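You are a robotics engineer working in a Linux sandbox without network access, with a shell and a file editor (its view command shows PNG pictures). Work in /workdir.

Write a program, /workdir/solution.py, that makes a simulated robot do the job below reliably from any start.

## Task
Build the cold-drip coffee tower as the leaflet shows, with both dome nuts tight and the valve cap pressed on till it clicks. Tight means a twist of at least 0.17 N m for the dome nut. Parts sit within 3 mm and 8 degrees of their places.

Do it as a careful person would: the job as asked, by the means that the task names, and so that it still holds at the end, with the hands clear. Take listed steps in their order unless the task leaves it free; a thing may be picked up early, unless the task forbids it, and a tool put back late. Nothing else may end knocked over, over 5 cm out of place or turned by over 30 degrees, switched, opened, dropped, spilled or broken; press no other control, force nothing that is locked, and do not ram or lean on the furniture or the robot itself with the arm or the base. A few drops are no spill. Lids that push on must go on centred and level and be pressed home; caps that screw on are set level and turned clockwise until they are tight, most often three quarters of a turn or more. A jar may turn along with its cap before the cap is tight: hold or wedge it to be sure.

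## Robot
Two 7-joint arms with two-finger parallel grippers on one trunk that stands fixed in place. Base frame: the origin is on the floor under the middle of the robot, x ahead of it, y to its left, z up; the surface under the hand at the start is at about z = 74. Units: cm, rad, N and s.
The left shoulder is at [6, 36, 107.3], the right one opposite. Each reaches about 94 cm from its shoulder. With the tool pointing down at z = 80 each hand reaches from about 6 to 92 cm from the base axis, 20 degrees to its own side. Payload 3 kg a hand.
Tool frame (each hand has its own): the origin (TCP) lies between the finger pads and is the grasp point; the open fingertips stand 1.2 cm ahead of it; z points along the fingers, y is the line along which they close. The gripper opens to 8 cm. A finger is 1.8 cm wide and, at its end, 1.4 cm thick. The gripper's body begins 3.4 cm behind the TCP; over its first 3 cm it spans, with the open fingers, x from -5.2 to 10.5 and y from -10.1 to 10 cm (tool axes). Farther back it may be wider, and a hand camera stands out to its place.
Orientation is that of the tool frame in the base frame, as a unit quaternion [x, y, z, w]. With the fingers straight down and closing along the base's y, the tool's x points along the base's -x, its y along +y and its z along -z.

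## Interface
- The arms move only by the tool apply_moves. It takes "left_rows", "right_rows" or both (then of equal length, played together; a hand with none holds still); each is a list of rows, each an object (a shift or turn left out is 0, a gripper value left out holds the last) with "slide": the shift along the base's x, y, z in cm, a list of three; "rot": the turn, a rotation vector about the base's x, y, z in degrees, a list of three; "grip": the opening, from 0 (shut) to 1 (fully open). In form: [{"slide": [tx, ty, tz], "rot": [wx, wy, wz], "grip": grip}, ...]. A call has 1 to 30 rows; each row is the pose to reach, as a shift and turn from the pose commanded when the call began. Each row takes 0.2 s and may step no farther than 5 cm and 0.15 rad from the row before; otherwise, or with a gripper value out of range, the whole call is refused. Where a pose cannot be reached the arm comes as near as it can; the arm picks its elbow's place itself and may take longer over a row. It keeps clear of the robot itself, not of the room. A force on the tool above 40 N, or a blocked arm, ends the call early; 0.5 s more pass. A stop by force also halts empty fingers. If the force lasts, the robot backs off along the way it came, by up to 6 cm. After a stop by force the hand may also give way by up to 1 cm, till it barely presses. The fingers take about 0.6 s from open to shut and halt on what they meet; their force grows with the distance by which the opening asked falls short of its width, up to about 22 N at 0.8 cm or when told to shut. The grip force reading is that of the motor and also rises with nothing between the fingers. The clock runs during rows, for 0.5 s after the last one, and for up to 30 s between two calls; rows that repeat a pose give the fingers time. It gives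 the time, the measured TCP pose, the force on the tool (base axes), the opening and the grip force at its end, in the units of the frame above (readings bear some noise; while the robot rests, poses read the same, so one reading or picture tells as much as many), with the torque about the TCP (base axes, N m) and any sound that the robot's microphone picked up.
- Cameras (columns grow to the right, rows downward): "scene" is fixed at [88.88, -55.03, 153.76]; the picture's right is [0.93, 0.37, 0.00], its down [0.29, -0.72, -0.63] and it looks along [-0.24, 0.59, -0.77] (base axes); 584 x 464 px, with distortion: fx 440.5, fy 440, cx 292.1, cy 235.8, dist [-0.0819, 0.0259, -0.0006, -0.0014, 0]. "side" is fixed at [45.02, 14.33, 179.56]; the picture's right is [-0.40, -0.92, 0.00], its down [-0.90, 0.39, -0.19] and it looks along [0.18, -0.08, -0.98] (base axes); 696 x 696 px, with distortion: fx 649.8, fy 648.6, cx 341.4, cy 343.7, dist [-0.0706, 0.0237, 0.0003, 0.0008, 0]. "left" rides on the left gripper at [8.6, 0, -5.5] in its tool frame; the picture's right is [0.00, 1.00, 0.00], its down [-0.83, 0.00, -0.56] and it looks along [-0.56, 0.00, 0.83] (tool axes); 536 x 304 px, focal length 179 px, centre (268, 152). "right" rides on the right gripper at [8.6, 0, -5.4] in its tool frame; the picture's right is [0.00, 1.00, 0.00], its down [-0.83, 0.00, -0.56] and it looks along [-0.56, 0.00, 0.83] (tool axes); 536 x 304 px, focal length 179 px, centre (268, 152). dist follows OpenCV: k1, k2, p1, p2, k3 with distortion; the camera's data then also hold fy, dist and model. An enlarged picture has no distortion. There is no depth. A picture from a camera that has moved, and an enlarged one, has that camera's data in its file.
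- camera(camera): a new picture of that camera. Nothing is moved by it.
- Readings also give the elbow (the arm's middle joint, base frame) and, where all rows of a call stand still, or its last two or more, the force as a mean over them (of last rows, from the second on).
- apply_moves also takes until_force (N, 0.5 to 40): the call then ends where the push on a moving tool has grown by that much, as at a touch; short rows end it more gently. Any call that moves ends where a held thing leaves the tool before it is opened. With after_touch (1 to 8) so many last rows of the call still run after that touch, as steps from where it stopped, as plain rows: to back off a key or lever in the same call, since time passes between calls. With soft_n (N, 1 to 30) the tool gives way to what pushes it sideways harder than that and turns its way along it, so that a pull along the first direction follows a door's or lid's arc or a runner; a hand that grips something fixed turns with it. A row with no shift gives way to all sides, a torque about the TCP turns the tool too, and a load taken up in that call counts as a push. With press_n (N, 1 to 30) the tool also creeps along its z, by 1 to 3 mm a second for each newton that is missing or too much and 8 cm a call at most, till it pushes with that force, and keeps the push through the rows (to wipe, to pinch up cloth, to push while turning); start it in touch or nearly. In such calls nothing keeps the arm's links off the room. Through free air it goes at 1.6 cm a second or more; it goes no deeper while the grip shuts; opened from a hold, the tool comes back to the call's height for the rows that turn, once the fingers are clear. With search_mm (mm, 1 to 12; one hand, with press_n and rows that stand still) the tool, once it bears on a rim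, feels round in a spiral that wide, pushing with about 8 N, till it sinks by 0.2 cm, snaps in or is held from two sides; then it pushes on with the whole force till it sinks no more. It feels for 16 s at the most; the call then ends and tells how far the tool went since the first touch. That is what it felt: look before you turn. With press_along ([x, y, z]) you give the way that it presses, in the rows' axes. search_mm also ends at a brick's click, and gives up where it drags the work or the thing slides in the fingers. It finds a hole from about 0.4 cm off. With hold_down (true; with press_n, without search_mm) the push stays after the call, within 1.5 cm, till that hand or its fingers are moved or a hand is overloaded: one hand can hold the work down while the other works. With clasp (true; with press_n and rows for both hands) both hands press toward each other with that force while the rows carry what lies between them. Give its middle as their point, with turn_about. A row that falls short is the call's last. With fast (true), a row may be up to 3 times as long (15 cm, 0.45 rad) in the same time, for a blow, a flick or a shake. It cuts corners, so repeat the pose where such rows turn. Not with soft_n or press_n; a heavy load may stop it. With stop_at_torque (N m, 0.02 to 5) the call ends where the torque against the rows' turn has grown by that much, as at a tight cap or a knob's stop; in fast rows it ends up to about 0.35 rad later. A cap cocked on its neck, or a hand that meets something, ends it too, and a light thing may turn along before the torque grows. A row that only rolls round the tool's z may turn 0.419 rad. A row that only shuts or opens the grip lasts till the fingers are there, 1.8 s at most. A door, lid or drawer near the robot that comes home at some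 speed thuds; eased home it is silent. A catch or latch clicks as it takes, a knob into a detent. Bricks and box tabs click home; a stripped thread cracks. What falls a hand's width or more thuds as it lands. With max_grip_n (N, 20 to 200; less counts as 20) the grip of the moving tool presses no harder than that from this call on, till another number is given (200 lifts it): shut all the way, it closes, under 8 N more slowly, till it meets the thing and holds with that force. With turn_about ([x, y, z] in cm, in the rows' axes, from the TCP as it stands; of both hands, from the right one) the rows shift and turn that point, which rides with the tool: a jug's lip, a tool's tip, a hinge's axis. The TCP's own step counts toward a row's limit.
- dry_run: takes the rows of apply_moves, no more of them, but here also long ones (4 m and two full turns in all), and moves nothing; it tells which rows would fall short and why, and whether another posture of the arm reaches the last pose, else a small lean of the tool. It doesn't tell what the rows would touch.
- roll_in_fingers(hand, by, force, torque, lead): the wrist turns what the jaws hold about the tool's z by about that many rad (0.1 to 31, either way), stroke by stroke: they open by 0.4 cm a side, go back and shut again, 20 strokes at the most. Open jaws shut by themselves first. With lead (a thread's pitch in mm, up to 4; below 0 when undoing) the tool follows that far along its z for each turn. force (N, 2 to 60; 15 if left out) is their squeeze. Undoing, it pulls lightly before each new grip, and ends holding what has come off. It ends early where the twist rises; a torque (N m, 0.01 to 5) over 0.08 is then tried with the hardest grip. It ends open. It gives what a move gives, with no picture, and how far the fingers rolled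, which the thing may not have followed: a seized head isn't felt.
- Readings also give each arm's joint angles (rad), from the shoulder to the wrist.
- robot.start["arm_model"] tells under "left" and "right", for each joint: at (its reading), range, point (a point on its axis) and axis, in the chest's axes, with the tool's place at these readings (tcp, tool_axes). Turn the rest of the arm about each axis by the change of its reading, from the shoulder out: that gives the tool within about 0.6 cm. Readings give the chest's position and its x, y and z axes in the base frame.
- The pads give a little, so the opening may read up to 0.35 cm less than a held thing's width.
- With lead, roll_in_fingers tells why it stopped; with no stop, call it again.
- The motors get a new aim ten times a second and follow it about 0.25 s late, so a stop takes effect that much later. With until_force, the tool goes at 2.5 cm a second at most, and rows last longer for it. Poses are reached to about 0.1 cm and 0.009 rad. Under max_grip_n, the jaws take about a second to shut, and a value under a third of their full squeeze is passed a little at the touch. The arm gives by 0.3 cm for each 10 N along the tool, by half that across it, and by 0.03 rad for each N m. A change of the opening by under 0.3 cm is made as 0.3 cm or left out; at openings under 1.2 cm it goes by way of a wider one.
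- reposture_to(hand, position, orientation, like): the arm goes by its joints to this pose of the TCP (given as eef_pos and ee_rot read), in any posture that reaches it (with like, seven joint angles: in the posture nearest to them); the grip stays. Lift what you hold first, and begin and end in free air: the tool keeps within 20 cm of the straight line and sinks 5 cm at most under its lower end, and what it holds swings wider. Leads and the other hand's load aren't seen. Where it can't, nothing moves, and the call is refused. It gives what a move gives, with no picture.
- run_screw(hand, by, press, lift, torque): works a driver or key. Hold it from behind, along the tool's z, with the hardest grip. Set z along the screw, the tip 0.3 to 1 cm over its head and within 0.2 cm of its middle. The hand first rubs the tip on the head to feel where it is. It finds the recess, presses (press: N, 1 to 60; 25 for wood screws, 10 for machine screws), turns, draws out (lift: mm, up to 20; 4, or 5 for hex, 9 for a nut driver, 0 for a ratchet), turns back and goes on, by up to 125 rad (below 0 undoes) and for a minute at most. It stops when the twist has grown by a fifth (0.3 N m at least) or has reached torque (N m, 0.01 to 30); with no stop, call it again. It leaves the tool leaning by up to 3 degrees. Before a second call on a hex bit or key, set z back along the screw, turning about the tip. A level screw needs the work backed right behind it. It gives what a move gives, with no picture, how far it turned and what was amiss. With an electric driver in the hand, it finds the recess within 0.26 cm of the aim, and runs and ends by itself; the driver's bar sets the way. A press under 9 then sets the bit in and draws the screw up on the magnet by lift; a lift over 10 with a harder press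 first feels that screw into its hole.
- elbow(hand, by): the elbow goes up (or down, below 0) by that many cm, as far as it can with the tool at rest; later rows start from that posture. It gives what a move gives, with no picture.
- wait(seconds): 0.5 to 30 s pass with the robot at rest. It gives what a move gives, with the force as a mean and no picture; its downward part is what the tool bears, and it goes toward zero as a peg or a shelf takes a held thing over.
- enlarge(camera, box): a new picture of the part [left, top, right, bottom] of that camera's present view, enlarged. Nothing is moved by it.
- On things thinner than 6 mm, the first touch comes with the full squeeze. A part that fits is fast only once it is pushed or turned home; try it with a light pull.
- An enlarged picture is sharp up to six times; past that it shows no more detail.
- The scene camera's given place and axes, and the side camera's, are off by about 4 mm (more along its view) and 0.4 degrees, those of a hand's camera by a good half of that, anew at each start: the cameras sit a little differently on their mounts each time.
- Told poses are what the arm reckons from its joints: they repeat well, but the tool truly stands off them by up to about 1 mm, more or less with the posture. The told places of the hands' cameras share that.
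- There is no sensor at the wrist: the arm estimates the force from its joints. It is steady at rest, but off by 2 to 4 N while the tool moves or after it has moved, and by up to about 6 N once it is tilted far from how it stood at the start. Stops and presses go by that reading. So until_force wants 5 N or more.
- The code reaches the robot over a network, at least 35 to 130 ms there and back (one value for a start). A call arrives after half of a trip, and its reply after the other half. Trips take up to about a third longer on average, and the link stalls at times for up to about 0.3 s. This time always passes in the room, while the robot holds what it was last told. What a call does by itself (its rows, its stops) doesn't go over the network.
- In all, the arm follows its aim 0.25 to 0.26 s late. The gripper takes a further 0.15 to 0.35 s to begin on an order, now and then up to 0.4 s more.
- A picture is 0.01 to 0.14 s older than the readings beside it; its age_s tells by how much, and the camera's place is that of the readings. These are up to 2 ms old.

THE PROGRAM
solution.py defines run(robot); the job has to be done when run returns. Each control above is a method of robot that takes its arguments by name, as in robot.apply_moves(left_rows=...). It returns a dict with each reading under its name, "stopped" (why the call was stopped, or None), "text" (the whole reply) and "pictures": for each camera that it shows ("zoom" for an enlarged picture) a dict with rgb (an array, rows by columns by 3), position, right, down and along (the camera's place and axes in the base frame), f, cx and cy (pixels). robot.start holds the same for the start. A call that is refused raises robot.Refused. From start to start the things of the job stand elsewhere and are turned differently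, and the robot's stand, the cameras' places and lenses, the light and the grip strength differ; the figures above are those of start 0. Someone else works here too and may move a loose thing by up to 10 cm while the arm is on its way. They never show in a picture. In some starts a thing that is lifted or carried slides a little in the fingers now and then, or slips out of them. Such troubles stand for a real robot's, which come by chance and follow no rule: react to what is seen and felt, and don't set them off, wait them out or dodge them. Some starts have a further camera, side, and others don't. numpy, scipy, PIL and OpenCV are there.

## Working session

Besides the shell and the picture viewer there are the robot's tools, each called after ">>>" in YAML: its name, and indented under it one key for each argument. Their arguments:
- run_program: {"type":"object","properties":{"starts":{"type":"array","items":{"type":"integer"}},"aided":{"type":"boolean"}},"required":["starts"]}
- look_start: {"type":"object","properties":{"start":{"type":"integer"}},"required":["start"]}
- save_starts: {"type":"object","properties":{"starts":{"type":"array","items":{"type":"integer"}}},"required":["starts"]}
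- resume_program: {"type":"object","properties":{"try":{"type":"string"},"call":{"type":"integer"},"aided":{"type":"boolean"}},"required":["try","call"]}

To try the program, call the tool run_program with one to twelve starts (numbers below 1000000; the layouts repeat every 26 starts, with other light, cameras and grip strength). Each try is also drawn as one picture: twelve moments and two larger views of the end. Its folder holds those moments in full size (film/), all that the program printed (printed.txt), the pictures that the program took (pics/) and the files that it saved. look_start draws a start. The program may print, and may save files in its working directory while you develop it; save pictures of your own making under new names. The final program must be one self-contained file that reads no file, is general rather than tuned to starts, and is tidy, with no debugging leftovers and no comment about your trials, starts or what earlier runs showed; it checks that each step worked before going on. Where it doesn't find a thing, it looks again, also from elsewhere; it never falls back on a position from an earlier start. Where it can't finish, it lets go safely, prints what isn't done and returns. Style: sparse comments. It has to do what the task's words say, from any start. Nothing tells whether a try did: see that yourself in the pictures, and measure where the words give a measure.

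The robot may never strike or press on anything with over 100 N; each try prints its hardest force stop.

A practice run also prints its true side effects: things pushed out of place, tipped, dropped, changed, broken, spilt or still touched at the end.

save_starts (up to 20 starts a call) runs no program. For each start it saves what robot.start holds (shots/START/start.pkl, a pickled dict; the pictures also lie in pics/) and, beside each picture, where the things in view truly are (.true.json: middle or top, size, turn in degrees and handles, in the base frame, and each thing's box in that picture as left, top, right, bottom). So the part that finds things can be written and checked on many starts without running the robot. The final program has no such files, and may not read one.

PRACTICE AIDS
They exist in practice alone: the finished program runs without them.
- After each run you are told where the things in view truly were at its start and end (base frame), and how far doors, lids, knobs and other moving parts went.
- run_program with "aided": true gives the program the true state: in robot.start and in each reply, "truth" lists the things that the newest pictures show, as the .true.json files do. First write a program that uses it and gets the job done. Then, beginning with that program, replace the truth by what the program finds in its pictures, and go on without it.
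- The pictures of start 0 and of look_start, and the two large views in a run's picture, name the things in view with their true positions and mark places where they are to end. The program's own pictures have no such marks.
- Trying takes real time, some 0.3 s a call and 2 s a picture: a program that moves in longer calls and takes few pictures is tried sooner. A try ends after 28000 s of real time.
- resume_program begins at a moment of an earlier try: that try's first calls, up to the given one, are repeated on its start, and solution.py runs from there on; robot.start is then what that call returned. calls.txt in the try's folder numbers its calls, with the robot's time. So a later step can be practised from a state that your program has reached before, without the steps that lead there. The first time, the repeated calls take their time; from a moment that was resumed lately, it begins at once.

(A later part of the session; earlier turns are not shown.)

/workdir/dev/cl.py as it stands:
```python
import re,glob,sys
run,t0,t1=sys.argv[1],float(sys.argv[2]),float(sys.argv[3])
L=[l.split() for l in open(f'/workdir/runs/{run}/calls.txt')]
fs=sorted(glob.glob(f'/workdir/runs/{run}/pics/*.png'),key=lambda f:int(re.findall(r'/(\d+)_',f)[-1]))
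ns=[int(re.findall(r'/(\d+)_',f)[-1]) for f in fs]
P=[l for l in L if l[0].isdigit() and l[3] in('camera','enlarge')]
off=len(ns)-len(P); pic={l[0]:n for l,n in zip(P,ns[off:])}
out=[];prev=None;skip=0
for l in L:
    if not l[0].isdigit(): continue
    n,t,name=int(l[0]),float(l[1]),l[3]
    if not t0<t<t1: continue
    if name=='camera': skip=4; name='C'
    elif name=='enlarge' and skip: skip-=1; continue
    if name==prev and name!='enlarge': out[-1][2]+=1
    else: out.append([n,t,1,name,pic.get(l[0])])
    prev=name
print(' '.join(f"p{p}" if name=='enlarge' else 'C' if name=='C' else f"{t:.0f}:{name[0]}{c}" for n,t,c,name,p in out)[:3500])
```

View /workdir/v/s274.png

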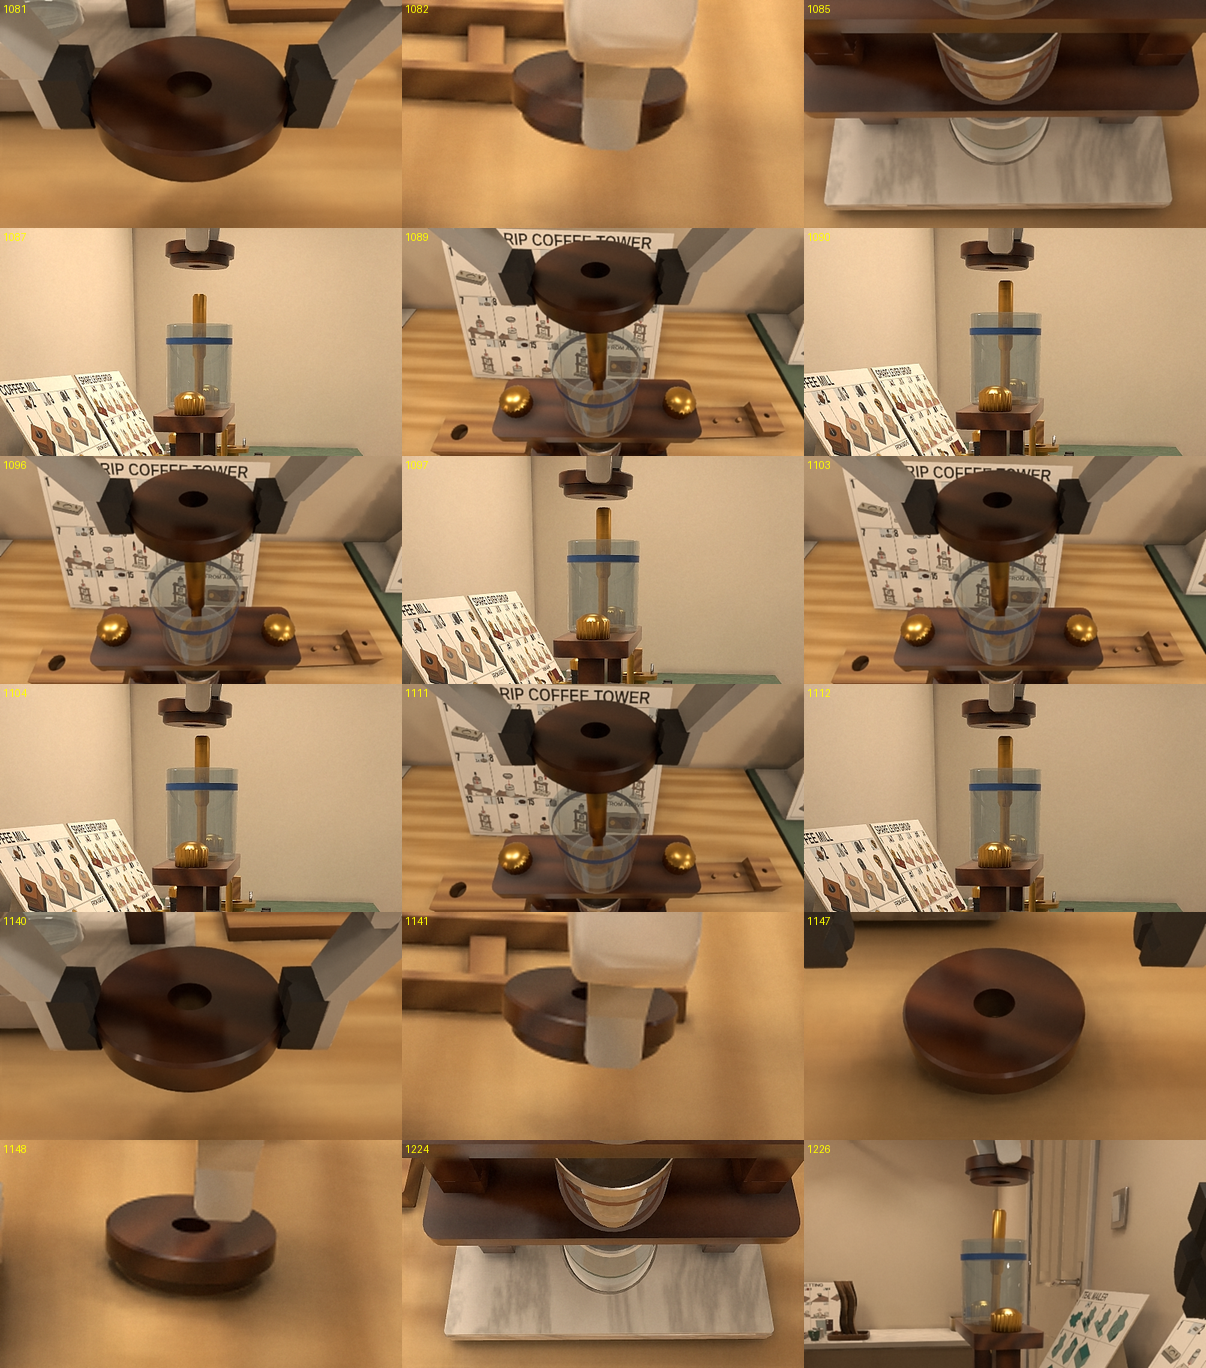

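>>> run_program:
  starts: [278,279,280,281,282,283,284,285,286]

```text
start 278: the program ran to its end; ended at 1846 s after 1394 calls; force stops 0; side effects: none; picture: runs/042_start278/film.png
truly, at the start (base frame, cm): tower base middle [68.7, -8.7, 76.1], turned -89.0 degrees; lower post middle [80.7, -23.1, 81.8], turned -87.0 degrees; upper post middle [81.2, -32.3, 81.1], turned -87.0 degrees; tower shelf middle [53.1, -18.7, 74.6], turned -11.0 degrees; lower post middle [81.0, -27.7, 81.8], turned -87.0 degrees; upper post middle [81.5, -36.9, 81.1], turned -87.0 degrees; tower shelf middle [65.5, -34.9, 76.0], turned -87.0 degrees; coffee flask middle [53.5, 15.4, 77.9], turned -12.0 degrees; flask funnel middle [58.5, 27.8, 74.8], turned 173.0 degrees; brew glass middle [80.7, 8.2, 76.9], turned -5.0 degrees; water tank middle [89.9, 24.6, 78.8], turned -36.0 degrees; filter disc middle [48.0, -1.5, 76.2], turned 48.0 degrees; drip sieve middle [82.7, -10.7, 74.7], turned -46.0 degrees; valve needle middle [81.7, -41.6, 79.8], turned -87.0 degrees; tank lid middle [57.3, -4.8, 74.8], turned -104.0 degrees; dome nut middle [52.8, 6.0, 74.9], turned 34.0 degrees
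truly, at the end (base frame, cm): tower base middle [68.7, -8.7, 76.1], turned -89.0 degrees; lower post middle [68.8, -15.5, 83.6], turned -90.0 degrees; upper post middle [68.7, -15.5, 95.1], turned -90.0 degrees; tower shelf middle [68.8, -8.8, 99.6], turned -90.0 degrees; lower post middle [68.7, -1.9, 83.6], turned 0.0 degrees; upper post middle [68.7, -2.0, 95.1], turned 0.0 degrees; tower shelf middle [68.7, -8.7, 88.4], turned -90.0 degrees; coffee flask middle [68.7, -8.7, 80.2], turned -41.0 degrees; flask funnel middle [68.7, -8.7, 84.1], turned 143.0 degrees; brew glass middle [68.7, -8.7, 90.6], turned 28.0 degrees; water tank middle [68.7, -8.7, 102.4], turned -50.0 degrees; filter disc middle [68.7, -8.7, 91.7], turned 31.0 degrees; drip sieve middle [68.6, -8.7, 94.9], turned -17.0 degrees; valve needle middle [68.7, -8.7, 104.2], turned -59.0 degrees; tank lid middle [68.7, -8.7, 107.3], turned -133.0 degrees; dome nut middle [68.7, -15.5, 101.1], turned -21.0 degrees
Trouble: the glass does not go into its seat
Trouble: the glass does not go into its seat
Trouble: the glass does not go into its seat
Trouble: stopped in row 10 (right hand): the held thing left the tool; the commanded pose is now the measured one

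start 279: the program ran to its end; ended at 1656 s after 1180 calls; force stops 0; side effects: none; picture: runs/042_start279/film.png
truly, at the start (base frame, cm): tower base middle [73.9, -3.4, 76.1], turned -92.0 degrees; lower post middle [85.6, -17.4, 81.8], turned -96.0 degrees; upper post middle [84.7, -26.5, 81.1], turned -96.0 degrees; tower shelf middle [64.0, -28.2, 76.0], turned -59.0 degrees; lower post middle [85.1, -22.0, 81.8], turned -96.0 degrees; upper post middle [84.2, -31.1, 81.1], turned -96.0 degrees; tower shelf middle [71.8, -23.6, 76.0], turned -59.0 degrees; coffee flask middle [54.9, 26.3, 77.9], turned -172.0 degrees; flask funnel middle [61.9, -4.7, 74.8], turned 98.0 degrees; brew glass middle [62.5, 22.4, 76.5], turned -108.0 degrees; water tank middle [54.4, 13.8, 78.8], turned 100.0 degrees; filter disc middle [52.2, -16.2, 76.2], turned 150.0 degrees; drip sieve middle [53.1, 3.6, 74.7], turned -133.0 degrees; valve needle middle [83.7, -35.8, 79.8], turned -96.0 degrees; tank lid middle [84.9, 0.4, 74.8], turned 180.0 degrees; dome nut middle [52.1, -22.9, 74.9], turned -177.0 degrees
truly, at the end (base frame, cm): tower base middle [73.9, -3.4, 76.1], turned -92.0 degrees; lower post middle [73.7, -10.2, 83.6], turned -93.0 degrees; upper post middle [73.6, -10.2, 95.1], turned -93.0 degrees; tower shelf middle [74.0, -3.4, 88.4], turned -93.0 degrees; lower post middle [74.2, 3.3, 83.6], turned 178.0 degrees; upper post middle [74.2, 3.3, 95.1], turned 178.0 degrees; tower shelf middle [73.9, -3.4, 99.6], turned -92.0 degrees; coffee flask middle [73.9, -3.4, 80.2], turned 171.0 degrees; flask funnel middle [73.9, -3.3, 84.1], turned 95.0 degrees; brew glass middle [74.0, -3.5, 90.6], turned 121.0 degrees; water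 tank middle [73.9, -3.5, 102.4], turned 69.0 degrees; filter disc middle [74.1, -3.5, 91.7], turned 146.0 degrees; drip sieve middle [74.1, -3.4, 94.9], turned -150.0 degrees; valve needle middle [74.0, -3.5, 104.2], turned -60.0 degrees; tank lid middle [73.9, -3.5, 107.3], turned -43.0 degrees; dome nut middle [74.2, 3.3, 101.1], turned -176.0 degrees
Trouble: the lid does not go into its seat

start 280: the program ran to its end; ended at 1389 s after 938 calls; force stops 0; side effects: none; picture: runs/042_start280/film.png
truly, at the start (base frame, cm): tower base middle [76.4, -9.8, 76.1], turned -93.0 degrees; lower post middle [82.3, -25.1, 81.8], turned -90.0 degrees; upper post middle [82.3, -34.3, 81.1], turned -90.0 degrees; tower shelf middle [63.9, -34.4, 76.0], turned -93.0 degrees; lower post middle [82.3, -29.7, 81.8], turned -90.0 degrees; upper post middle [82.4, -38.9, 81.1], turned -90.0 degrees; tower shelf middle [72.9, -34.8, 76.0], turned -93.0 degrees; coffee flask middle [54.7, 29.1, 77.9], turned -84.0 degrees; flask funnel middle [64.5, 22.7, 74.8], turned -150.0 degrees; brew glass middle [76.4, 33.4, 76.5], turned -7.0 degrees; water tank middle [55.5, 19.6, 78.8], turned 88.0 degrees; filter disc middle [60.5, -9.4, 76.2], turned 4.0 degrees; drip sieve middle [65.0, 5.5, 74.7], turned -35.0 degrees; valve needle middle [82.4, -43.6, 79.8], turned -90.0 degrees; tank lid middle [55.0, 1.0, 74.8], turned -110.0 degrees; dome nut middle [54.6, -15.6, 74.9], turned 108.0 degrees
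truly, at the end (base frame, cm): tower base middle [76.4, -9.8, 76.1], turned -93.0 degrees; lower post middle [76.0, -16.6, 83.6], turned -94.0 degrees; upper post middle [76.7, -3.0, 95.1], turned -3.0 degrees; tower shelf middle [76.4, -9.7, 88.4], turned -93.0 degrees; lower post middle [76.7, -3.0, 83.6], turned -3.0 degrees; upper post middle [76.0, -16.6, 95.1], turned -3.0 degrees; tower shelf middle [76.4, -9.8, 99.6], turned -93.0 degrees; coffee flask middle [76.3, -9.7, 80.2], turned -73.0 degrees; flask funnel middle [76.2, -9.8, 84.1], turned -78.0 degrees; brew glass middle [76.5, -9.7, 90.6], turned -14.0 degrees; water tank middle [76.4, -9.8, 102.4], turned 55.0 degrees; filter disc middle [76.5, -9.7, 91.7], turned -14.0 degrees; drip sieve middle [76.5, -9.7, 94.9], turned -53.0 degrees; valve needle middle [76.4, -9.7, 104.2], turned -63.0 degrees; tank lid middle [76.4, -9.7, 107.3], turned -128.0 degrees; dome nut middle [76.0, -16.6, 101.1], turned 84.0 degrees

start 281: the program ran to its end; ended at 1693 s after 1270 calls; force stops 0; side effects: none; picture: runs/042_start281/film.png
truly, at the start (base frame, cm): tower base middle [67.5, 11.4, 76.1], turned -82.0 degrees; lower post middle [80.3, -4.9, 81.8], turned -106.0 degrees; upper post middle [77.7, -13.8, 81.1], turned -106.0 degrees; tower shelf middle [56.2, -12.3, 76.0], turned -89.0 degrees; lower post middle [79.0, -9.4, 81.8], turned -106.0 degrees; upper post middle [76.4, -18.2, 81.1], turned -106.0 degrees; tower shelf middle [66.3, -17.0, 76.0], turned -88.0 degrees; coffee flask middle [64.2, 29.2, 77.9], turned -22.0 degrees; flask funnel middle [51.2, 44.2, 74.8], turned -7.0 degrees; brew glass middle [58.9, 40.7, 78.2], turned 109.0 degrees; water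 tank middle [79.6, 20.5, 78.8], turned -40.0 degrees; filter disc middle [53.2, 33.1, 76.2], turned -106.0 degrees; drip sieve middle [54.7, 22.1, 74.7], turned -113.0 degrees; valve needle middle [75.1, -22.7, 79.8], turned -106.0 degrees; tank lid middle [79.6, 10.6, 74.8], turned 112.0 degrees; dome nut middle [58.1, 10.9, 74.9], turned -11.0 degrees
truly, at the end (base frame, cm): tower base middle [67.5, 11.4, 76.1], turned -82.0 degrees; lower post middle [68.5, 4.7, 83.6], turned -82.0 degrees; upper post middle [66.6, 18.1, 95.1], turned 7.0 degrees; tower shelf middle [67.6, 11.4, 88.4], turned -82.0 degrees; lower post middle [66.6, 18.1, 83.6], turned -172.0 degrees; upper post middle [68.5, 4.7, 95.1], turned -173.0 degrees; tower shelf middle [67.6, 11.4, 99.6], turned -83.0 degrees; coffee flask middle [67.5, 11.4, 80.2], turned -44.0 degrees; flask funnel middle [67.4, 11.4, 84.1], turned -45.0 degrees; brew glass middle [67.5, 11.4, 90.6], turned 73.0 degrees; water tank middle [67.6, 11.5, 102.4], turned -48.0 degrees; filter disc middle [67.6, 11.4, 91.7], turned -130.0 degrees; drip sieve middle [67.4, 11.5, 94.9], turned -120.0 degrees; valve needle middle [67.6, 11.4, 104.2], turned -82.0 degrees; tank lid middle [67.6, 11.4, 107.3], turned 105.0 degrees; dome nut middle [66.6, 18.1, 101.1], turned -11.0 degrees
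Trouble: stopped in row 5 (left hand): the held thing left the tool; the commanded pose is now the measured one
Trouble: stopped in row 5 (right hand): the held thing left the tool; the commanded pose is now the measured one
Trouble: the nut does not lie as it seemed to

start 282: the program ran to its end; ended at 1407 s after 914 calls; force stops 0; side effects: none; picture: runs/042_start282/film.png
truly, at the start (base frame, cm): tower base middle [64.5, -3.3, 76.1], turned -87.0 degrees; lower post middle [76.1, -17.3, 81.8], turned -97.0 degrees; upper post middle [75.0, -26.4, 81.1], turned -97.0 degrees; tower shelf middle [44.2, -13.2, 74.6], turned -93.0 degrees; lower post middle [75.6, -21.8, 81.8], turned -97.0 degrees; upper post middle [74.4, -31.0, 81.1], turned -97.0 degrees; tower shelf middle [62.1, -24.8, 76.0], turned -65.0 degrees; coffee flask middle [51.2, 21.5, 77.9], turned 82.0 degrees; flask funnel middle [49.1, 12.7, 74.8], turned 134.0 degrees; brew glass middle [47.7, 33.7, 78.2], turned -159.0 degrees; water tank middle [64.3, 33.6, 78.8], turned 21.0 degrees; filter disc middle [53.0, -0.7, 76.2], turned -136.0 degrees; drip sieve middle [60.3, 14.1, 74.7], turned -118.0 degrees; valve needle middle [73.9, -35.6, 79.8], turned -97.0 degrees; tank lid middle [84.8, 25.9, 74.8], turned 7.0 degrees; dome nut middle [44.8, -30.1, 74.9], turned 31.0 degrees
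truly, at the end (base frame, cm): tower base middle [64.5, -3.3, 76.1], turned -87.0 degrees; lower post middle [64.2, 3.4, 83.6], turned 3.0 degrees; upper post middle [64.9, -10.2, 95.1], turned -87.0 degrees; tower shelf middle [64.6, -3.3, 99.6], turned -87.0 degrees; lower post middle [64.9, -10.1, 83.6], turned 3.0 degrees; upper post middle [64.2, 3.4, 95.1], turned 3.0 degrees; tower shelf middle [64.5, -3.4, 88.4], turned -87.0 degrees; coffee flask middle [64.6, -3.3, 80.2], turned 55.0 degrees; flask funnel middle [64.6, -3.2, 84.1], turned 107.0 degrees; brew glass middle [64.6, -3.5, 90.6], turned 160.0 degrees; water tank middle [64.5, -3.4, 102.4], turned -21.0 degrees; filter disc middle [64.5, -3.5, 91.7], turned -133.0 degrees; drip sieve middle [64.7, -3.5, 94.9], turned -130.0 degrees; valve needle middle [64.5, -3.4, 104.2], turned -72.0 degrees; tank lid middle [64.5, -3.4, 107.3], turned -20.0 degrees; dome nut middle [64.9, -10.2, 101.1], turned 26.0 degrees

start 283: the program ran to its end; ended at 2217 s after 1969 calls; force stops 0; side effects: dt nut1 on the floor; picture: runs/042_start283/film.png
truly, at the start (base frame, cm): tower base middle [64.8, 8.6, 76.1], turned -87.0 degrees; lower post middle [79.9, -8.6, 81.8], turned -96.0 degrees; upper post middle [78.9, -17.7, 81.1], turned -96.0 degrees; tower shelf middle [55.4, -14.4, 76.0], turned -94.0 degrees; lower post middle [79.4, -13.2, 81.8], turned -96.0 degrees; upper post middle [78.4, -22.3, 81.1], turned -96.0 degrees; tower shelf middle [46.2, -21.2, 74.6], turned 92.0 degrees; coffee flask middle [79.7, 0.1, 77.9], turned -51.0 degrees; flask funnel middle [63.4, 45.0, 74.8], turned -112.0 degrees; brew glass middle [51.7, 28.9, 78.2], turned -111.0 degrees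; water tank middle [81.2, 48.8, 76.9], turned -4.0 degrees; filter disc middle [49.0, 19.1, 76.2], turned -42.0 degrees; drip sieve middle [48.3, 42.1, 74.7], turned -134.0 degrees; valve needle middle [77.8, -27.0, 79.8], turned -96.0 degrees; tank lid middle [68.1, 29.4, 74.8], turned -91.0 degrees; dome nut middle [52.9, 0.4, 74.9], turned 11.0 degrees
truly, at the end (base frame, cm): tower base middle [64.8, 8.6, 76.1], turned -87.0 degrees; lower post middle [65.1, 1.8, 83.6], turned -88.0 degrees; upper post middle [64.5, 15.4, 95.1], turned 2.0 degrees; tower shelf middle [64.8, 8.6, 88.4], turned -87.0 degrees; lower post middle [64.5, 15.4, 83.6], turned 3.0 degrees; upper post middle [65.1, 1.8, 95.1], turned 2.0 degrees; tower shelf middle [64.8, 8.5, 99.6], turned 93.0 degrees; coffee flask middle [64.8, 8.5, 80.2], turned -72.0 degrees; flask funnel middle [64.7, 8.5, 84.1], turned -155.0 degrees; brew glass middle [64.9, 8.6, 90.6], turned -124.0 degrees; water tank middle [81.2, 48.8, 76.9], turned -4.0 degrees; filter disc middle [64.9, 8.7, 91.7], turned -39.0 degrees; drip sieve middle [64.8, 8.6, 94.9], turned 163.0 degrees; valve needle middle [77.8, -27.0, 79.8], turned -96.0 degrees; tank lid middle [68.1, 29.4, 74.8], turned -91.0 degrees; dome nut middle [64.5, 15.4, 101.1], turned -13.0 degrees
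Trouble: stopped in row 5 (left hand): the held thing left the tool; the commanded pose is now the measured one
Trouble: stopped in row 5 (right hand): the held thing left the tool; the commanded pose is now the measured one
Trouble: stopped in row 8 (left hand): the held thing left the tool; the commanded pose is now the measured one
Trouble: stopped in row 5 (right hand): the held thing left the tool; the commanded pose is now the measured one
Trouble: stopped in row 5 (right hand): the held thing left the tool; the commanded pose is now the measured one
Trouble: stopped in row 5 (left hand): the held thing left the tool; the commanded pose is now the measured one
Trouble: no nut is found
Trouble: no nut is found
Trouble: no nut is found
Trouble: no nut is found
Trouble: no nut is found
Trouble: the nut is no longer where it was
Trouble: no nut is found
Not done: step 13, the nut.
Not done: step 14, the tank.
Not done: step 15, the needle.
Not done: step 16, the lid.
Not done: step 17, the cap.

start 284: the program ran to its end; ended at 2297 s after 1835 calls; force stops 0; side effects: none; picture: runs/042_start284/film.png
truly, at the start (base frame, cm): tower base middle [67.8, -9.5, 76.1], turned -91.0 degrees; lower post middle [77.9, -21.0, 81.8], turned -89.0 degrees; upper post middle [78.1, -30.2, 81.1], turned -89.0 degrees; tower shelf middle [50.7, -33.4, 76.0], turned -89.0 degrees; lower post middle [78.0, -25.6, 81.8], turned -89.0 degrees; upper post middle [78.2, -34.8, 81.1], turned -89.0 degrees; tower shelf middle [59.7, -33.2, 76.0], turned -89.0 degrees; coffee flask middle [70.5, 31.1, 77.9], turned -78.0 degrees; flask funnel middle [51.6, 28.4, 74.8], turned 154.0 degrees; brew glass middle [61.6, 21.1, 78.2], turned 171.0 degrees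; water tank middle [62.3, 5.8, 78.8], turned 159.0 degrees; filter disc middle [48.4, -8.6, 76.2], turned 4.0 degrees; drip sieve middle [78.6, -5.5, 74.7], turned 39.0 degrees; valve needle middle [78.2, -39.5, 79.8], turned -89.0 degrees; tank lid middle [49.3, 2.5, 74.8], turned -144.0 degrees; dome nut middle [57.3, -13.2, 74.9], turned 53.0 degrees
truly, at the end (base frame, cm): tower base middle [67.8, -9.5, 76.1], turned -91.0 degrees; lower post middle [67.7, -16.3, 83.6], turned -91.0 degrees; upper post middle [67.6, -16.4, 95.1], turned -91.0 degrees; tower shelf middle [67.8, -9.6, 99.6], turned -92.0 degrees; lower post middle [67.9, -2.8, 83.6], turned -2.0 degrees; upper post middle [67.9, -2.8, 95.1], turned -1.0 degrees; tower shelf middle [67.8, -9.5, 88.4], turned -91.0 degrees; coffee flask middle [67.9, -9.5, 80.2], turned -108.0 degrees; flask funnel middle [67.9, -9.6, 84.1], turned 138.0 degrees; brew glass middle [67.8, -9.6, 90.6], turned 139.0 degrees; water tank middle [67.8, -9.7, 102.4], turned 172.0 degrees; filter disc middle [67.9, -9.5, 91.7], turned -13.0 degrees; drip sieve middle [67.9, -9.6, 94.9], turned 53.0 degrees; valve needle middle [67.9, -9.7, 104.2], turned -61.0 degrees; tank lid middle [49.3, 2.5, 74.8], turned -144.0 degrees; dome nut middle [67.6, -16.4, 101.1], turned 33.0 degrees
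Trouble: the lid is no longer where it was
Trouble: the lid is no longer where it was
Trouble: no lid is found
Trouble: no lid is found
Trouble: the lid is no longer where it was
Trouble: no lid is found
Trouble: the lid is no longer where it was
Trouble: no lid is found
Not done: step 16, the lid.
Not done: step 17, the cap.

start 285: the program ran to its end; ended at 1350 s after 869 calls; force stops 0; side effects: none; picture: runs/042_start285/film.png
truly, at the start (base frame, cm): tower base middle [69.3, -7.1, 76.1], turned -63.0 degrees; lower post middle [78.6, -23.5, 81.8], turned -85.0 degrees; upper post middle [79.3, -32.7, 81.1], turned -85.0 degrees; tower shelf middle [52.7, -31.8, 76.0], turned 124.0 degrees; lower post middle [79.0, -28.1, 81.8], turned -85.0 degrees; upper post middle [79.7, -37.3, 81.1], turned -85.0 degrees; tower shelf middle [62.7, -30.4, 76.0], turned -61.0 degrees; coffee flask middle [63.1, 29.1, 77.9], turned -144.0 degrees; flask funnel middle [58.7, 19.8, 74.8], turned -62.0 degrees; brew glass middle [90.9, 21.2, 78.2], turned 139.0 degrees; water tank middle [84.4, 12.7, 77.3], turned 139.0 degrees; filter disc middle [52.4, -15.1, 76.2], turned -114.0 degrees; drip sieve middle [54.4, 29.1, 74.7], turned -92.0 degrees; valve needle middle [80.1, -42.0, 79.8], turned -85.0 degrees; tank lid middle [49.4, 17.9, 74.8], turned -117.0 degrees; dome nut middle [67.9, -43.8, 74.9], turned -86.0 degrees
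truly, at the end (base frame, cm): tower base middle [69.3, -7.1, 76.1], turned -63.0 degrees; lower post middle [72.3, -13.2, 83.6], turned -63.0 degrees; upper post middle [72.3, -13.2, 95.1], turned -63.0 degrees; tower shelf middle [69.3, -7.1, 88.4], turned 117.0 degrees; lower post middle [66.2, -1.1, 83.6], turned 26.0 degrees; upper post middle [66.2, -1.1, 95.1], turned 27.0 degrees; tower shelf middle [69.3, -7.1, 99.6], turned -63.0 degrees; coffee flask middle [69.3, -7.2, 80.2], turned -177.0 degrees; flask funnel middle [69.3, -7.3, 84.1], turned -80.0 degrees; brew glass middle [69.3, -7.1, 90.6], turned 151.0 degrees; water tank middle [69.3, -7.2, 102.4], turned 174.0 degrees; filter disc middle [69.2, -7.1, 91.7], turned -120.0 degrees; drip sieve middle [69.3, -7.1, 94.9], turned -104.0 degrees; valve needle middle [69.3, -7.2, 104.2], turned -48.0 degrees; tank lid middle [69.3, -7.2, 107.3], turned -151.0 degrees; dome nut middle [72.3, -13.2, 101.1], turned -32.0 degrees

start 286: the program ran to its end; ended at 1731 s after 1195 calls; force stops 0; side effects: none; picture: runs/042_start286/film.png
truly, at the start (base frame, cm): tower base middle [70.5, -0.6, 76.1], turned 21.0 degrees; lower post middle [77.8, -12.9, 81.8], turned -91.0 degrees; upper post middle [77.6, -22.1, 81.1], turned -91.0 degrees; tower shelf middle [57.0, -25.2, 76.0], turned -97.0 degrees; lower post middle [77.7, -17.5, 81.8], turned -91.0 degrees; upper post middle [77.5, -26.7, 81.1], turned -91.0 degrees; tower shelf middle [65.9, -26.4, 76.0], turned -97.0 degrees; coffee flask middle [47.3, 14.9, 77.9], turned 23.0 degrees; flask funnel middle [57.5, 24.4, 74.8], turned 174.0 degrees; brew glass middle [89.7, 31.2, 78.2], turned 161.0 degrees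; water tank middle [60.9, 38.8, 78.8], turned 109.0 degrees; filter disc middle [53.1, -8.9, 76.2], turned -58.0 degrees; drip sieve middle [69.2, 12.7, 74.7], turned 142.0 degrees; valve needle middle [77.4, -31.4, 79.8], turned -91.0 degrees; tank lid middle [76.4, 40.6, 74.8], turned 73.0 degrees; dome nut middle [45.7, 6.3, 74.9], turned -2.0 degrees
truly, at the end (base frame, cm): tower base middle [70.5, -0.6, 76.1], turned 21.0 degrees; lower post middle [76.8, 1.9, 83.6], turned 21.0 degrees; upper post middle [64.1, -3.1, 95.1], turned -69.0 degrees; tower shelf middle [70.5, -0.6, 88.4], turned -159.0 degrees; lower post middle [64.1, -3.1, 83.6], turned -159.0 degrees; upper post middle [76.8, 1.8, 95.1], turned -159.0 degrees; tower shelf middle [70.5, -0.6, 99.6], turned -159.0 degrees; coffee flask middle [70.6, -0.6, 80.2], turned 29.0 degrees; flask funnel middle [70.5, -0.6, 84.1], turned 166.0 degrees; brew glass middle [70.5, -0.6, 90.6], turned 165.0 degrees; water tank middle [70.4, -0.6, 102.4], turned 70.0 degrees; filter disc middle [70.4, -0.5, 91.7], turned -37.0 degrees; drip sieve middle [70.5, -0.6, 94.9], turned 133.0 degrees; valve needle middle [70.5, -0.6, 104.2], turned -68.0 degrees; tank lid middle [70.5, -0.6, 107.3], turned 36.0 degrees; dome nut middle [76.8, 1.8, 101.1], turned 62.0 degrees
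Trouble: the glass is no longer where it was
Trouble: stopped in row 7 (right hand): the held thing left the tool; the commanded pose is now the measured one
Trouble: stopped in row 5 (left hand): the held thing left the tool; the commanded pose is now the measured one
```

```bash
cd /workdir; python3 dev/cl.py 042_start284 1230 1800; sed -n 1,367p dev/p4_find.py
```

```text
1230:a34 p862 p863 1289:a1 p865 p866 1293:a5 p872 p873 1300:a9 p883 p884 1315:a2 p887 p888 p889 1319:a1 p891 p892 1320:a6 p899 p900 1330:a4 p905 p906 1338:a4 p912 p913 1345:a9 p923 p924 1360:a2 p927 p928 p929 1364:a1 p931 p932 1365:a6 p939 p940 1378:a4 1384:r1 p946 p947 1389:a4 p952 p953 1399:a5 1410:r1 1411:a2 C 1419:a1 C 1422:a1 C 1427:a1 C 1432:a2 1436:r1 1438:a1 1439:r1 p1011 p1012 1469:a1 p1014 p1015 1471:a4 C 1483:a1 C 1486:a1 C 1490:a1 C 1495:a2 1499:r1 1500:a1 1502:r1 1526:a2 C 1534:a1 C 1538:a1 C 1542:a1 C 1547:a2 1550:r1 1552:a1 1553:r1 1580:a2 C 1588:a1 C 1591:a1 C 1595:a1 C 1600:a2 1604:r1 1605:a1 1606:r1 p1170 p1171 1626:a2 C 1634:a1 C 1637:a1 C 1641:a1 C 1646:a2 1650:r1 1651:a1 1652:r1 1671:a2 C 1679:a1 C 1682:a1 C 1686:a1 C 1691:a2 1695:r1 1696:a1 1698:r1 1715:a2 C 1723:a1 C 1727:a1 C 1732:a1 C 1737:a2 1740:r1 1742:a1 1743:r1 p1323 p1324 1760:a2 C 1768:a1 C 1772:a1 C 1775:a1 C 1780:a2 1784:r1 1786:a1 1787:r1


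# ---------------------------------------------------------------- finding things

CELL = 0.4
WORKTOP = (34, 106, -56, 58)
# The ways in which things are first looked for: roll, pitch and height over the table.
UPRIGHT = ((0, 0, 0),)
VESSEL_RESTS = ((0, 0, 0.4), (0, 55, 0), (0, 90, 0))
POST_RESTS = ((0, 0, 0), (0, 0, 1.0), (0, 0, 2.8))
USUAL_RESTS = {'glass': VESSEL_RESTS, 'tank': VESSEL_RESTS, 'lower post': POST_RESTS, 'upper post': POST_RESTS,
               'leaflet': ((0, -60, 0),), 'shelf': ((0, 0, 0), (0, 0, 1.4), (0, 8, 0), (20, 0, 0))}
# The same over its seat for a shelf that has fallen onto a post and hangs there by one of its holes.
HANGING = list(product((0, 12), (0, 10, -10, 20, -20, 30, -30), (-1.5, -3, -4.5, -6)))
# The pitches at which round and long parts can lie on the bare table.
LYING = {'glass': (55, 90), 'tank': (55, 90), 'needle': (88,), 'filter': (0, 112),
         'lower post': (0, 90), 'upper post': (0, 90)}
# The least merit with which a thing counts as found, where that is not the usual.
FAIR_MERIT = {'base': 0.45, 'shelf': 0.5, 'rest': 0.5, 'holder': 0.5, 'glass': 0.55, 'nut': 0.8, 'cap': 0.8}


class Stack:
    """What several views show on level planes over a part of the table: materials and edges,
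    less those that were there from the start."""
    MARGIN = 80

    def __init__(self, survey, box):
        self.views, self.covers, self.cache = survey.views, [view.cover(survey.known) for view in survey.views], {}
        self.corner = np.array([box[0], box[2]], float)
        self.shape = int((box[1] - box[0]) / CELL), int((box[3] - box[2]) / CELL)
        self.before = survey.before and Stack(Survey(survey.before.views, survey.before.known + survey.known), box)

    def level(self, view, image, z, outside=0):
        plane = view.T[:3, :3].T @ np.array([CELL * Y, CELL * X, np.r_[self.corner, z] - view.eye]).T
        to_pixels = np.vstack([view.f * plane[:2] + np.outer(view.centre, plane[2]), plane[2]])
        return cv2.warpPerspective(image, to_pixels, self.shape[::-1], borderValue=outside,
                                   flags=cv2.WARP_INVERSE_MAP | cv2.INTER_LINEAR)

    def layer(self, tone, z):
        if (tone, z) not in self.cache:
            total, count = 0, np.zeros(self.shape, np.float32)
            for view, cover in zip(self.views, self.covers):
                seen = cv2.erode(np.uint8(self.level(view, cover, z, 999) < z - 0.1), None)
                if tone == 'edge':
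                    down, across = np.gradient(self.level(view, view.smooth(2.0), z) / LEVELS, axis=(0, 1))
                    value = np.sum(np.square(down + 1j * across), 2)
                    value /= np.abs(value) + 0.07 ** 2
                else:
                    value = self.level(view, view.tone(tone), z) / np.float32(255)
                total, count = total + value * seen, count + seen
            self.cache[tone, z] = np.pad(total / np.maximum(count, 1.2), self.MARGIN)
            if self.before:
                self.cache[tone, z] -= self.before.layer(tone, z)
                self.before.cache.clear()
        return self.cache[tone, z]

    def match(self, T, marks):
        """For every shift over the table, how well all that marks a thing shows."""
        total = 0
        for tone, share, points, weights in marks:
            if tone == 'edge':
                weights = np.square(weights @ T[:2, :3].T @ (1, -1j)) / len(weights)
            score = 0
            for (x, y, z), weight in zip(carry(T, points).tolist(), weights.tolist()):
                i, j = self.MARGIN + round(x / CELL), self.MARGIN + round(y / CELL)
                score += weight * self.layer(tone, round(2 * z) / 2)[i:i + self.shape[0], j:j + self.shape[1]]
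            total += share * np.sqrt(np.maximum(score.real, 0))
        return np.square(total / sum(mark[1] for mark in marks))


def marks_of(kind):
    """A thing's upper edges, and points just inside and outside it that should and should not have its colour."""
    marks = []
    for s in SHAPES[kind]:
        if s.tone and s.edges:
            share = np.sqrt((s.a + s.b) * max(s.z1 - s.z0, 2.0)).item()
            xy, normal = (part[::2 if s.r == s.a else 1] for part in s.rim(2.0))
            zs = np.arange(s.z1 - min(0.25, (s.z1 - s.z0) / 2), s.z0, -2.5)
            inset = 0.05 if s.tone in RINGS else min(0.45, 0.6 * s.a)
            points = np.array([[*p, z] for offset in (-inset, 0.8) for p in xy + offset * normal for z in zs])
            marks.append((s.tone, share, points, np.repeat([2, -2], len(points) // 2) / len(points)))
            if s.a > 2 and not s.clear:
                xy, normal = np.hstack([rim.rim(2.0) for rim in (s,) + s.holes])
                marks.append(('edge', 2 * share, np.insert(xy, 2, s.z1, 1), np.insert(normal, 2, 0, 1)))
    total = sum(share for _, share, _, _ in marks)
    return [(tone, share / total, points, weights) for tone, share, points, weights in marks]


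def marks_from_above(body):
    """The same for a thing in any pose, from the edges that it shows from above."""
    points, out, tones, outline = body.edges(body.centre + 99 * Z, 0.8)
    points, out, stride = carry(inverse(body.T), points), unit(out * (1, 1, 0)) @ body.T[:3, :3], len(points) // 40 + 1
    marks = [('edge', 1.0, points[::stride], out[::stride])]
    for tone in sorted(set(tones[outline]) - {''}):
        k = np.flatnonzero(outline & (tones == tone))[::stride]
        pairs = np.vstack([points[k] + way * out[k] for way in (-0.4, 0.6)])
        marks.append((tone, len(k) * stride / outline.sum(), pairs, np.repeat([1, -1], len(k)) / len(k)))
    return marks


def resting(kind, rest, yaw):
    """The thing at rest on the table, with its middle over the origin."""
    roll, pitch, lift = rest
    body = Body(kind, pose(R=spin(Z, yaw) @ spin(Y, pitch) @ spin(X, roll)))
    lowest = min(body.hull(s)[:, 2].min() for s in body.solids if s.tone)
    return body.at(shifted(body.T, np.r_[-body.centre[:2], TABLE + lift - lowest]))


def fallen_rests(kind):
    """The ways in which a thing may lie after a fall: on the table, on other things or against them."""
    if kind == 'shelf':
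        return list(product((0, 12, 25, 50, 90), (0, 8, -8, 17, -17), (0, 1.4, 2.8)))
    pitches = np.linspace(1, 179, 19 if Body(kind).height > 10 else 9)
    return list(product((0,), pitches, (0, 1.0, 2.0, 3.2)))


def candidates(kind, stack, rests, fallen):
    found, long = [], Body(kind).height > 10
    for rest in rests:
        if kind == 'leaflet':
            yaws = np.arange(-24, 25, 3)
        elif kind in ROUND:
            yaws = np.arange(0, 360, 8 if long else 15) if 5 < rest[1] < 175 else [0]
        else:
            yaws = np.arange(0, 360 if any(rest[:2]) or 'rack' in kind else 180, 6)
        level = resting(kind, rest, 0)
        poses, marks = pose(R=spin(Z, yaws)) @ level.T, marks_of(kind)
        if fallen and not level.solids[-1].clear:
            marks = marks_from_above(level) + (marks if long and rest[1] < 45 else [])
        scores = np.array([stack.match(T, marks) for T in poses])
        best = scores.max(0)
        for i, j in np.argwhere((best == cv2.dilate(best, np.ones((9, 9)))) & (best > 0.06)):
            spot = np.r_[stack.corner + CELL * np.array([i, j]), 0]
            found.append((best[i, j], shifted(poses[scores[:, i, j].argmax()], spot)))
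    found.sort(key=lambda pair: -pair[0])
    chosen = []
    for score, T in found[:400]:
        near = [body for body in chosen if np.linalg.norm((body.centre - Body(kind, T).centre)[:2]) < 2.5]
        if score > 0.4 * found[0][0] and len(near) < 8 and len(chosen) < (40 if fallen else 7):
            chosen.append(Body(kind, T))
    return chosen


def freedom(body, rough=1.0):
    """The motions that a thing on the table may need, to come from a guess to its true pose."""
    along, square = body.T[:3, 2], body.kind not in ROUND
    tilt, level = angle(along, Z), unit(np.cross(along, Z) + 1e-6 * X)
    if body.kind == 'shelf':
        turns, rise = [5 * Z, 6 * body.T[:3, 0], 3 * body.T[:3, 1]], 0.6
    elif tilt < 0.01 or body.kind == 'leaflet':
        turns, rise = [(1.5 if 'post' in body.kind else 4) * Z] * square, 0.4 * (body.kind in VESSELS)
    else:
        turns, rise = [4 * level, 8 * Z if 20 < tilt < 160 else 4 * np.cross(level, along)] + [8 * along] * square, 0.3
    return motions_at(body.centre, rough * np.array(turns), rough * np.array([0.5 * X, 0.5 * Y, rise * Z]))


def merit(body, views, others):
    """How well the pictures bear the body out, by its edges and its colours: about 1 where it truly is."""
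    edges, colours, ring = [], [], [0.0]
    for view in views:
        scale = view.scale(body.centre)
        _, uv, normal, tones, outline = view.edges(body, others, 0.3)
        slopes = view.slopes(uv, normal, 8, 1.4 if scale > 25 else 0.9)
        edges += list(nearest_edges(slopes, np.zeros(len(uv)), np.full(len(uv), max(0.07 * scale, 1.0)))[1])
        for tone in set(tones) - {''}:
            if tone in RINGS:
                ring.append(np.mean(sample(view.tone(tone), (uv - 0.2 * scale * normal)[tones == tone])) / 255)
            else:
                inside, outside = (sample(view.tone(tone), uv + way * scale * normal) / 255 for way in (-0.3, 0.3))
                colours += list((inside - outside)[outline & (tones == tone)])
    if not colours:
        return 0.0
    seen = min(1.0, len(edges) / len(body.edges(views[0].eye, 0.3)[0]))
    ringed = min(1.0, 0.3 + 3 * max(ring)) if body.ringed else 1.0
    return seen * ringed * (np.mean(edges) + 0.7 * np.mean(colours))


def grounded(body, others):
    """The pose of a tilted part, laid on the table where it nearly lies so and touches nothing else."""
    T, tilt = body.T, angle(body.T[:3, 2], Z)
    if body.kind == 'shelf':
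        T = turned(T, spin(T[:3, 0], 180 * (tilt > 90)), body.centre)
    elif tilt > 0.01 and body.kind in GRIPS:
        pitch = min(LYING.get(body.kind, (0, 90, 180)), key=lambda pitch: abs(pitch - tilt))
        points = body.skin()
        if abs(pitch - tilt) < (14 if body.radius > 2 else 35) and points[:, 2].min() < TABLE + 0.7 and all(
                other.distance(points).min() > 0.3 for other in others):
            T = turned(T, spin(unit(np.cross(Z, T[:3, 2])), pitch - tilt), body.centre)
            roll = np.degrees(np.arctan2(T[2, 1], T[2, 0])) * (pitch == 90 and body.kind not in ROUND)
            T = shifted(T @ pose(R=spin(Z, (roll + 45) % 90 - 45)), -Z)
    return shifted(T, max(TABLE - body.at(T).skin()[:, 2].min(), 0) * Z * (body.kind in GRIPS))


def nearest_views(body, views):
    return sorted((view for view in views if view.shows(view.project(body.centre), -20 * body.radius)),
                  key=lambda view: np.linalg.norm(view.eye - body.centre))[:4]


def refit(body, views, others, rough=1.0):
    """Fits a thing on the table to the nearest views that show it, and gives its merit."""
    near = nearest_views(body, views)
    for reach in (0.5, 0.3):
        fit(body, near, others, freedom(body, rough), reach)
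    worth = merit(body, [view for view in near if not view.slack.any()], others)
    body.T = grounded(body, others)
    return worth


def turned_over(body):
    return turned(body.T, spin(body.T[:3, 0], 180), body.centre)


def is_mistaken(body, view, others):
    """Whether a close view shows a flat part to lie the other way up than thought."""
    facing, (radius, depth) = angle(body.T[:3, 2], view.eye - body.centre), UNDERSIDES[body.kind]
    above, below = [body.at(T) for T in (body.T, turned_over(body))][::1 if facing < 90 else -1]
    for reach in (0.5, 0.2):
        shares = [fit(seen, [view], others, motions_at(body.centre, shifts=[0.35 * X, 0.35 * Y]), reach)
                  for seen in (above, below)]
    circle = Body('circle', below.T, (disc(radius, depth, depth + 0.01, '', 'b'),))
    underside = fit(circle, [view], others, motions_at(body.centre, shifts=0.07 * np.eye(3)), 0.12)
    underside += 0.45 * (shares[1] - shares[0])
    in_sight = abs(facing - 90) > 20 and len(view.edges(circle, others, 0.2)[0]) > 8
    return in_sight and (underside > 0.55 if facing < 90 else underside < 0.44)


def is_borne(body, others):
    """Whether the table and the other things could keep the body as it lies."""
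    points = body.skin()
    gaps = np.min([points[:, 2] - TABLE] + [0.7 * other.distance(points) for other in others], 0)
    feet = np.float32(points[gaps < 0.35, :2])
    if not len(feet) or gaps.min() <= -0.4:
        return False
    return cv2.pointPolygonTest(cv2.convexHull(feet), body.centre[:2], True) > -1.2


def variants(body):
    """Poses that look much like this one."""
    along, level = body.T[:3, 2], unit(np.cross(body.T[:3, 2], Z) + 1e-6 * X)
    if body.kind == 'shelf':
        return [shifted(turned(body.T, spin(body.T[:3, 0], roll), body.centre), rise * Z)
                for roll in (0, 15, -15, 40, -40, 70, -70) for rise in (0, 1.2, -1.2)]
    if body.radius < 2:
        return [shifted(resting(body.kind, (0, pitch, 0), yaw).T, body.centre * (1, 1, 0) + lift * Z)
                for lift in (0, max(body.centre[2] - TABLE - 1.1, 0))
                for pitch, yaw in [(0, 0), *product((90,), range(0, 360, 30))]]
    slides = (0, 0.1, -0.1, 0.2, -0.2) + (0.5, -0.5) * (body.kind == 'needle')
    return [shifted(turned(body.T, spin(level, flip) @ spin(along, roll), body.centre), slide * body.height * along)
            for flip, slide, roll in product((0, 180) if along[2] < 0.7 else (0,), slides,
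                                             (0,) if body.kind in ROUND else (0, 30, -30))]


def truer_pose(body, worth, views, others):
    """Another pose for a small or flat part, if close views show that it does not lie as was thought."""
    rivals = [body.at(T) for T in variants(body)] if body.radius < 2 and worth < 1.2 else []
    worths = [refit(rival, views, others) for rival in rivals]
    if rivals and max(worths) > worth + 0.2:
        return rivals[np.argmax(worths)].T
    return turned_over(body) if body.kind in UNDERSIDES and is_mistaken(body, views[0], others) else None


def tipped(T, leans):
    """An upright part's pose, and the same tipped to all sides by these angles, each with the number of sides."""
    return [turned(T, spin(spin(Z, way) @ X, lean), carry(T, 1.5 * Z))
            for lean, ways in ((0, 1),) + leans for way in np.arange(ways) * 360 / ways]


def leanings(body):
    """The poses into which a part may tip in its seat: only the needle has much play."""
    upright = pose(body.T[:3, 3] + 1.5 * (body.T[:3, 2] - Z))
    return tipped(upright, ((3.3, 6), (6.5, 10))) if body.kind == 'needle' else []


def lodgings(place):
    """The poses other than the right one in which a part may come to rest when it drops onto its seat."""
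    if place.kind == 'needle':
        return [pose(carry(place.T, R @ (tip, 0, 1.7)), R @ spin(Y, lean)) for R in spin(Z, np.arange(0, 360, 20))
                for tip, lean in ((1.2, 9), (0, 19), (-1.2, 28), (-2.5, 35))]
    rises = np.arange(0.7, GRIPS[place.kind].depth + 0.5, 0.7)
    return [shifted(T, rise * Z) for rise in rises for T in tipped(place.T, ((9, 6), (20, 8)))]


@dataclass
class Survey:
    """Views of the whole table with the things that are known in them, the same from the start,
    and the things that a close look has shown not to be where they seemed."""
    views: list
    known: list
    before: 'Survey' = None
    phantoms: list = ()

    def shows(self, body):
        return merit(body, nearest_views(body, self.views), self.known)

    def distrust(self, body):
        return 0.15 * sum(old.kind == body.kind and together(old, body, 3.0) for old in self.phantoms)

    def judge(self, body):
        """Fits a guess and gives its merit, less where it is unlikely to lie so or is mimicked by the background."""
        worth = refit(body, self.views, self.known)
        entered = [other for other in self.known if other.distance(body.centre) < min(0.3, body.width - 0.9)]
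        if entered:
            return worth * (body.kind == 'shelf' and entered[0].kind in POSTS and body.centre[2] > TABLE + 10)
        if body.kind not in GRIPS or worth < 0.4:
            return worth
        on_rest = body.kind == 'shelf' and body.T[2, 2] > 0.9 and body.centre[2] < TABLE + 2.6
        worth -= 0.2 * (not on_rest and not is_borne(body, self.known)) + 0.12 * (body.T[2, 2] < -0.7)
        lengthwise = 2 * body.radius * body.T[:3, 0 if body.kind == 'shelf' else 2]
        if body.radius > 5 and abs(lengthwise[2]) < 5:
            worth -= max(0.3, *(self.shows(body.at(shifted(body.T, way * lengthwise))) for way in (1, -1))) - 0.3
        if self.before and not any(old.kind == body.kind and together(old, body, 2.0) for old in self.before.known):
            worth -= 1.5 * max(self.before.shows(body) - 0.25, 0)
        return worth - self.distrust(body)

    def ranked(self, bodies, found=()):
        for body in bodies:
            body.worth = self.judge(body)
        return sorted([*found, *bodies], key=lambda body: -body.worth)

    def search(self, kind, box=WORKTOP, fallen=()):
        """Poses of a thing that is none of the known ones, the likeliest first, each with its merit as its worth."""
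        stack = Stack(self if fallen else replace(self, before=None), box)
        found = self.ranked(candidates(kind, stack, fallen or USUAL_RESTS.get(kind, UPRIGHT), bool(fallen)))
        for count in (3, 1) if fallen else (1,) * (kind in VESSELS):
            found = self.ranked([body.at(T) for body in found[:count] for T in variants(body)], found)
        return found

    def lodged(self, place):
        """The likeliest pose of a part that has dropped onto its place: in the seat, askew, or lying beside it."""
        right, askew = ([place.at(T) for T in poses] for poses in ([place.T] + leanings(place), lodgings(place)))
        for body in right + askew:
            body.worth = refit(body, self.views, self.known, 0.6) - self.distrust(body)
        (x, y), floor = place.centre[:2], place.T[2, 3] - TABLE
        if floor > 5 and all(body.worth < 0.9 for body in right + askew):
            rests = fallen_rests(place.kind) + HANGING * (place.kind == 'shelf')
            rests = [(roll, pitch, floor + lift) for roll, pitch, lift in rests]
            askew += self.search(place.kind, (x - 9, x + 9, y - 9, y + 9), rests)
        for body in askew:
            body.worth -= 0.12
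        return max(right + askew, key=lambda body: body.worth)

    def locate(self, lost):
        """Looks for a thing as things usually lie, where it was last, fallen near there, and fallen anywhere."""
        fair, boxes = FAIR_MERIT.get(lost.kind, 0.62), [(WORKTOP, 0.15)]
        found = [(body.worth, body) for body in self.search(lost.kind)[:1]]
        if lost.T is not None:
            poses = [lost.T] + tipped(lost.origin, ((7, 6), (15, 12), (24, 18)) * (lost.height > 10))
            found += [(body.worth, body) for body in self.ranked([lost.at(T) for T in poses])]
            x, y = lost.centre[:2]
            boxes.insert(0, ((x - 18, x + 18, y - 18, y + 18), 0.45))
        for box, enough in boxes if lost.kind in GRIPS else ():
            if all(body.worth < fair + enough for _, body in found):
                found += [(body.worth - 0.1, body) for body in self.search(lost.kind, box, fallen_rests(lost.kind))[:1]]
        return max((pair for pair in found if pair[1].worth > fair), key=lambda pair: pair[0], default=(0, None))[1]


def clutter_map(views, known):
    """For each cell of the table, the distance to the nearest thing on it that is not known."""
    stack, inner = Stack(Survey(views, []), WORKTOP), slice(Stack.MARGIN, -Stack.MARGIN)
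    cells = np.insert(stack.corner + CELL * np.moveaxis(np.indices(stack.shape), 0, -1), 2, TABLE + 0.5, -1)
    marked = (stack.layer('table', TABLE + 0.5) < 0.15) | (np.abs(stack.layer('edge', TABLE + 1.5)) > 0.55)
    marked = marked[inner, inner].copy()
    for body in known:
        if body.kind != 'shelf':
            marked &= body.distance(cells) > 1.5 + 0.25 * body.height
    marked = cv2.morphologyEx(np.uint8(marked), cv2.MORPH_OPEN, np.ones((2, 2)))
    return CELL * cv2.distanceTransform(1 - marked, cv2.DIST_L2, 3)
```

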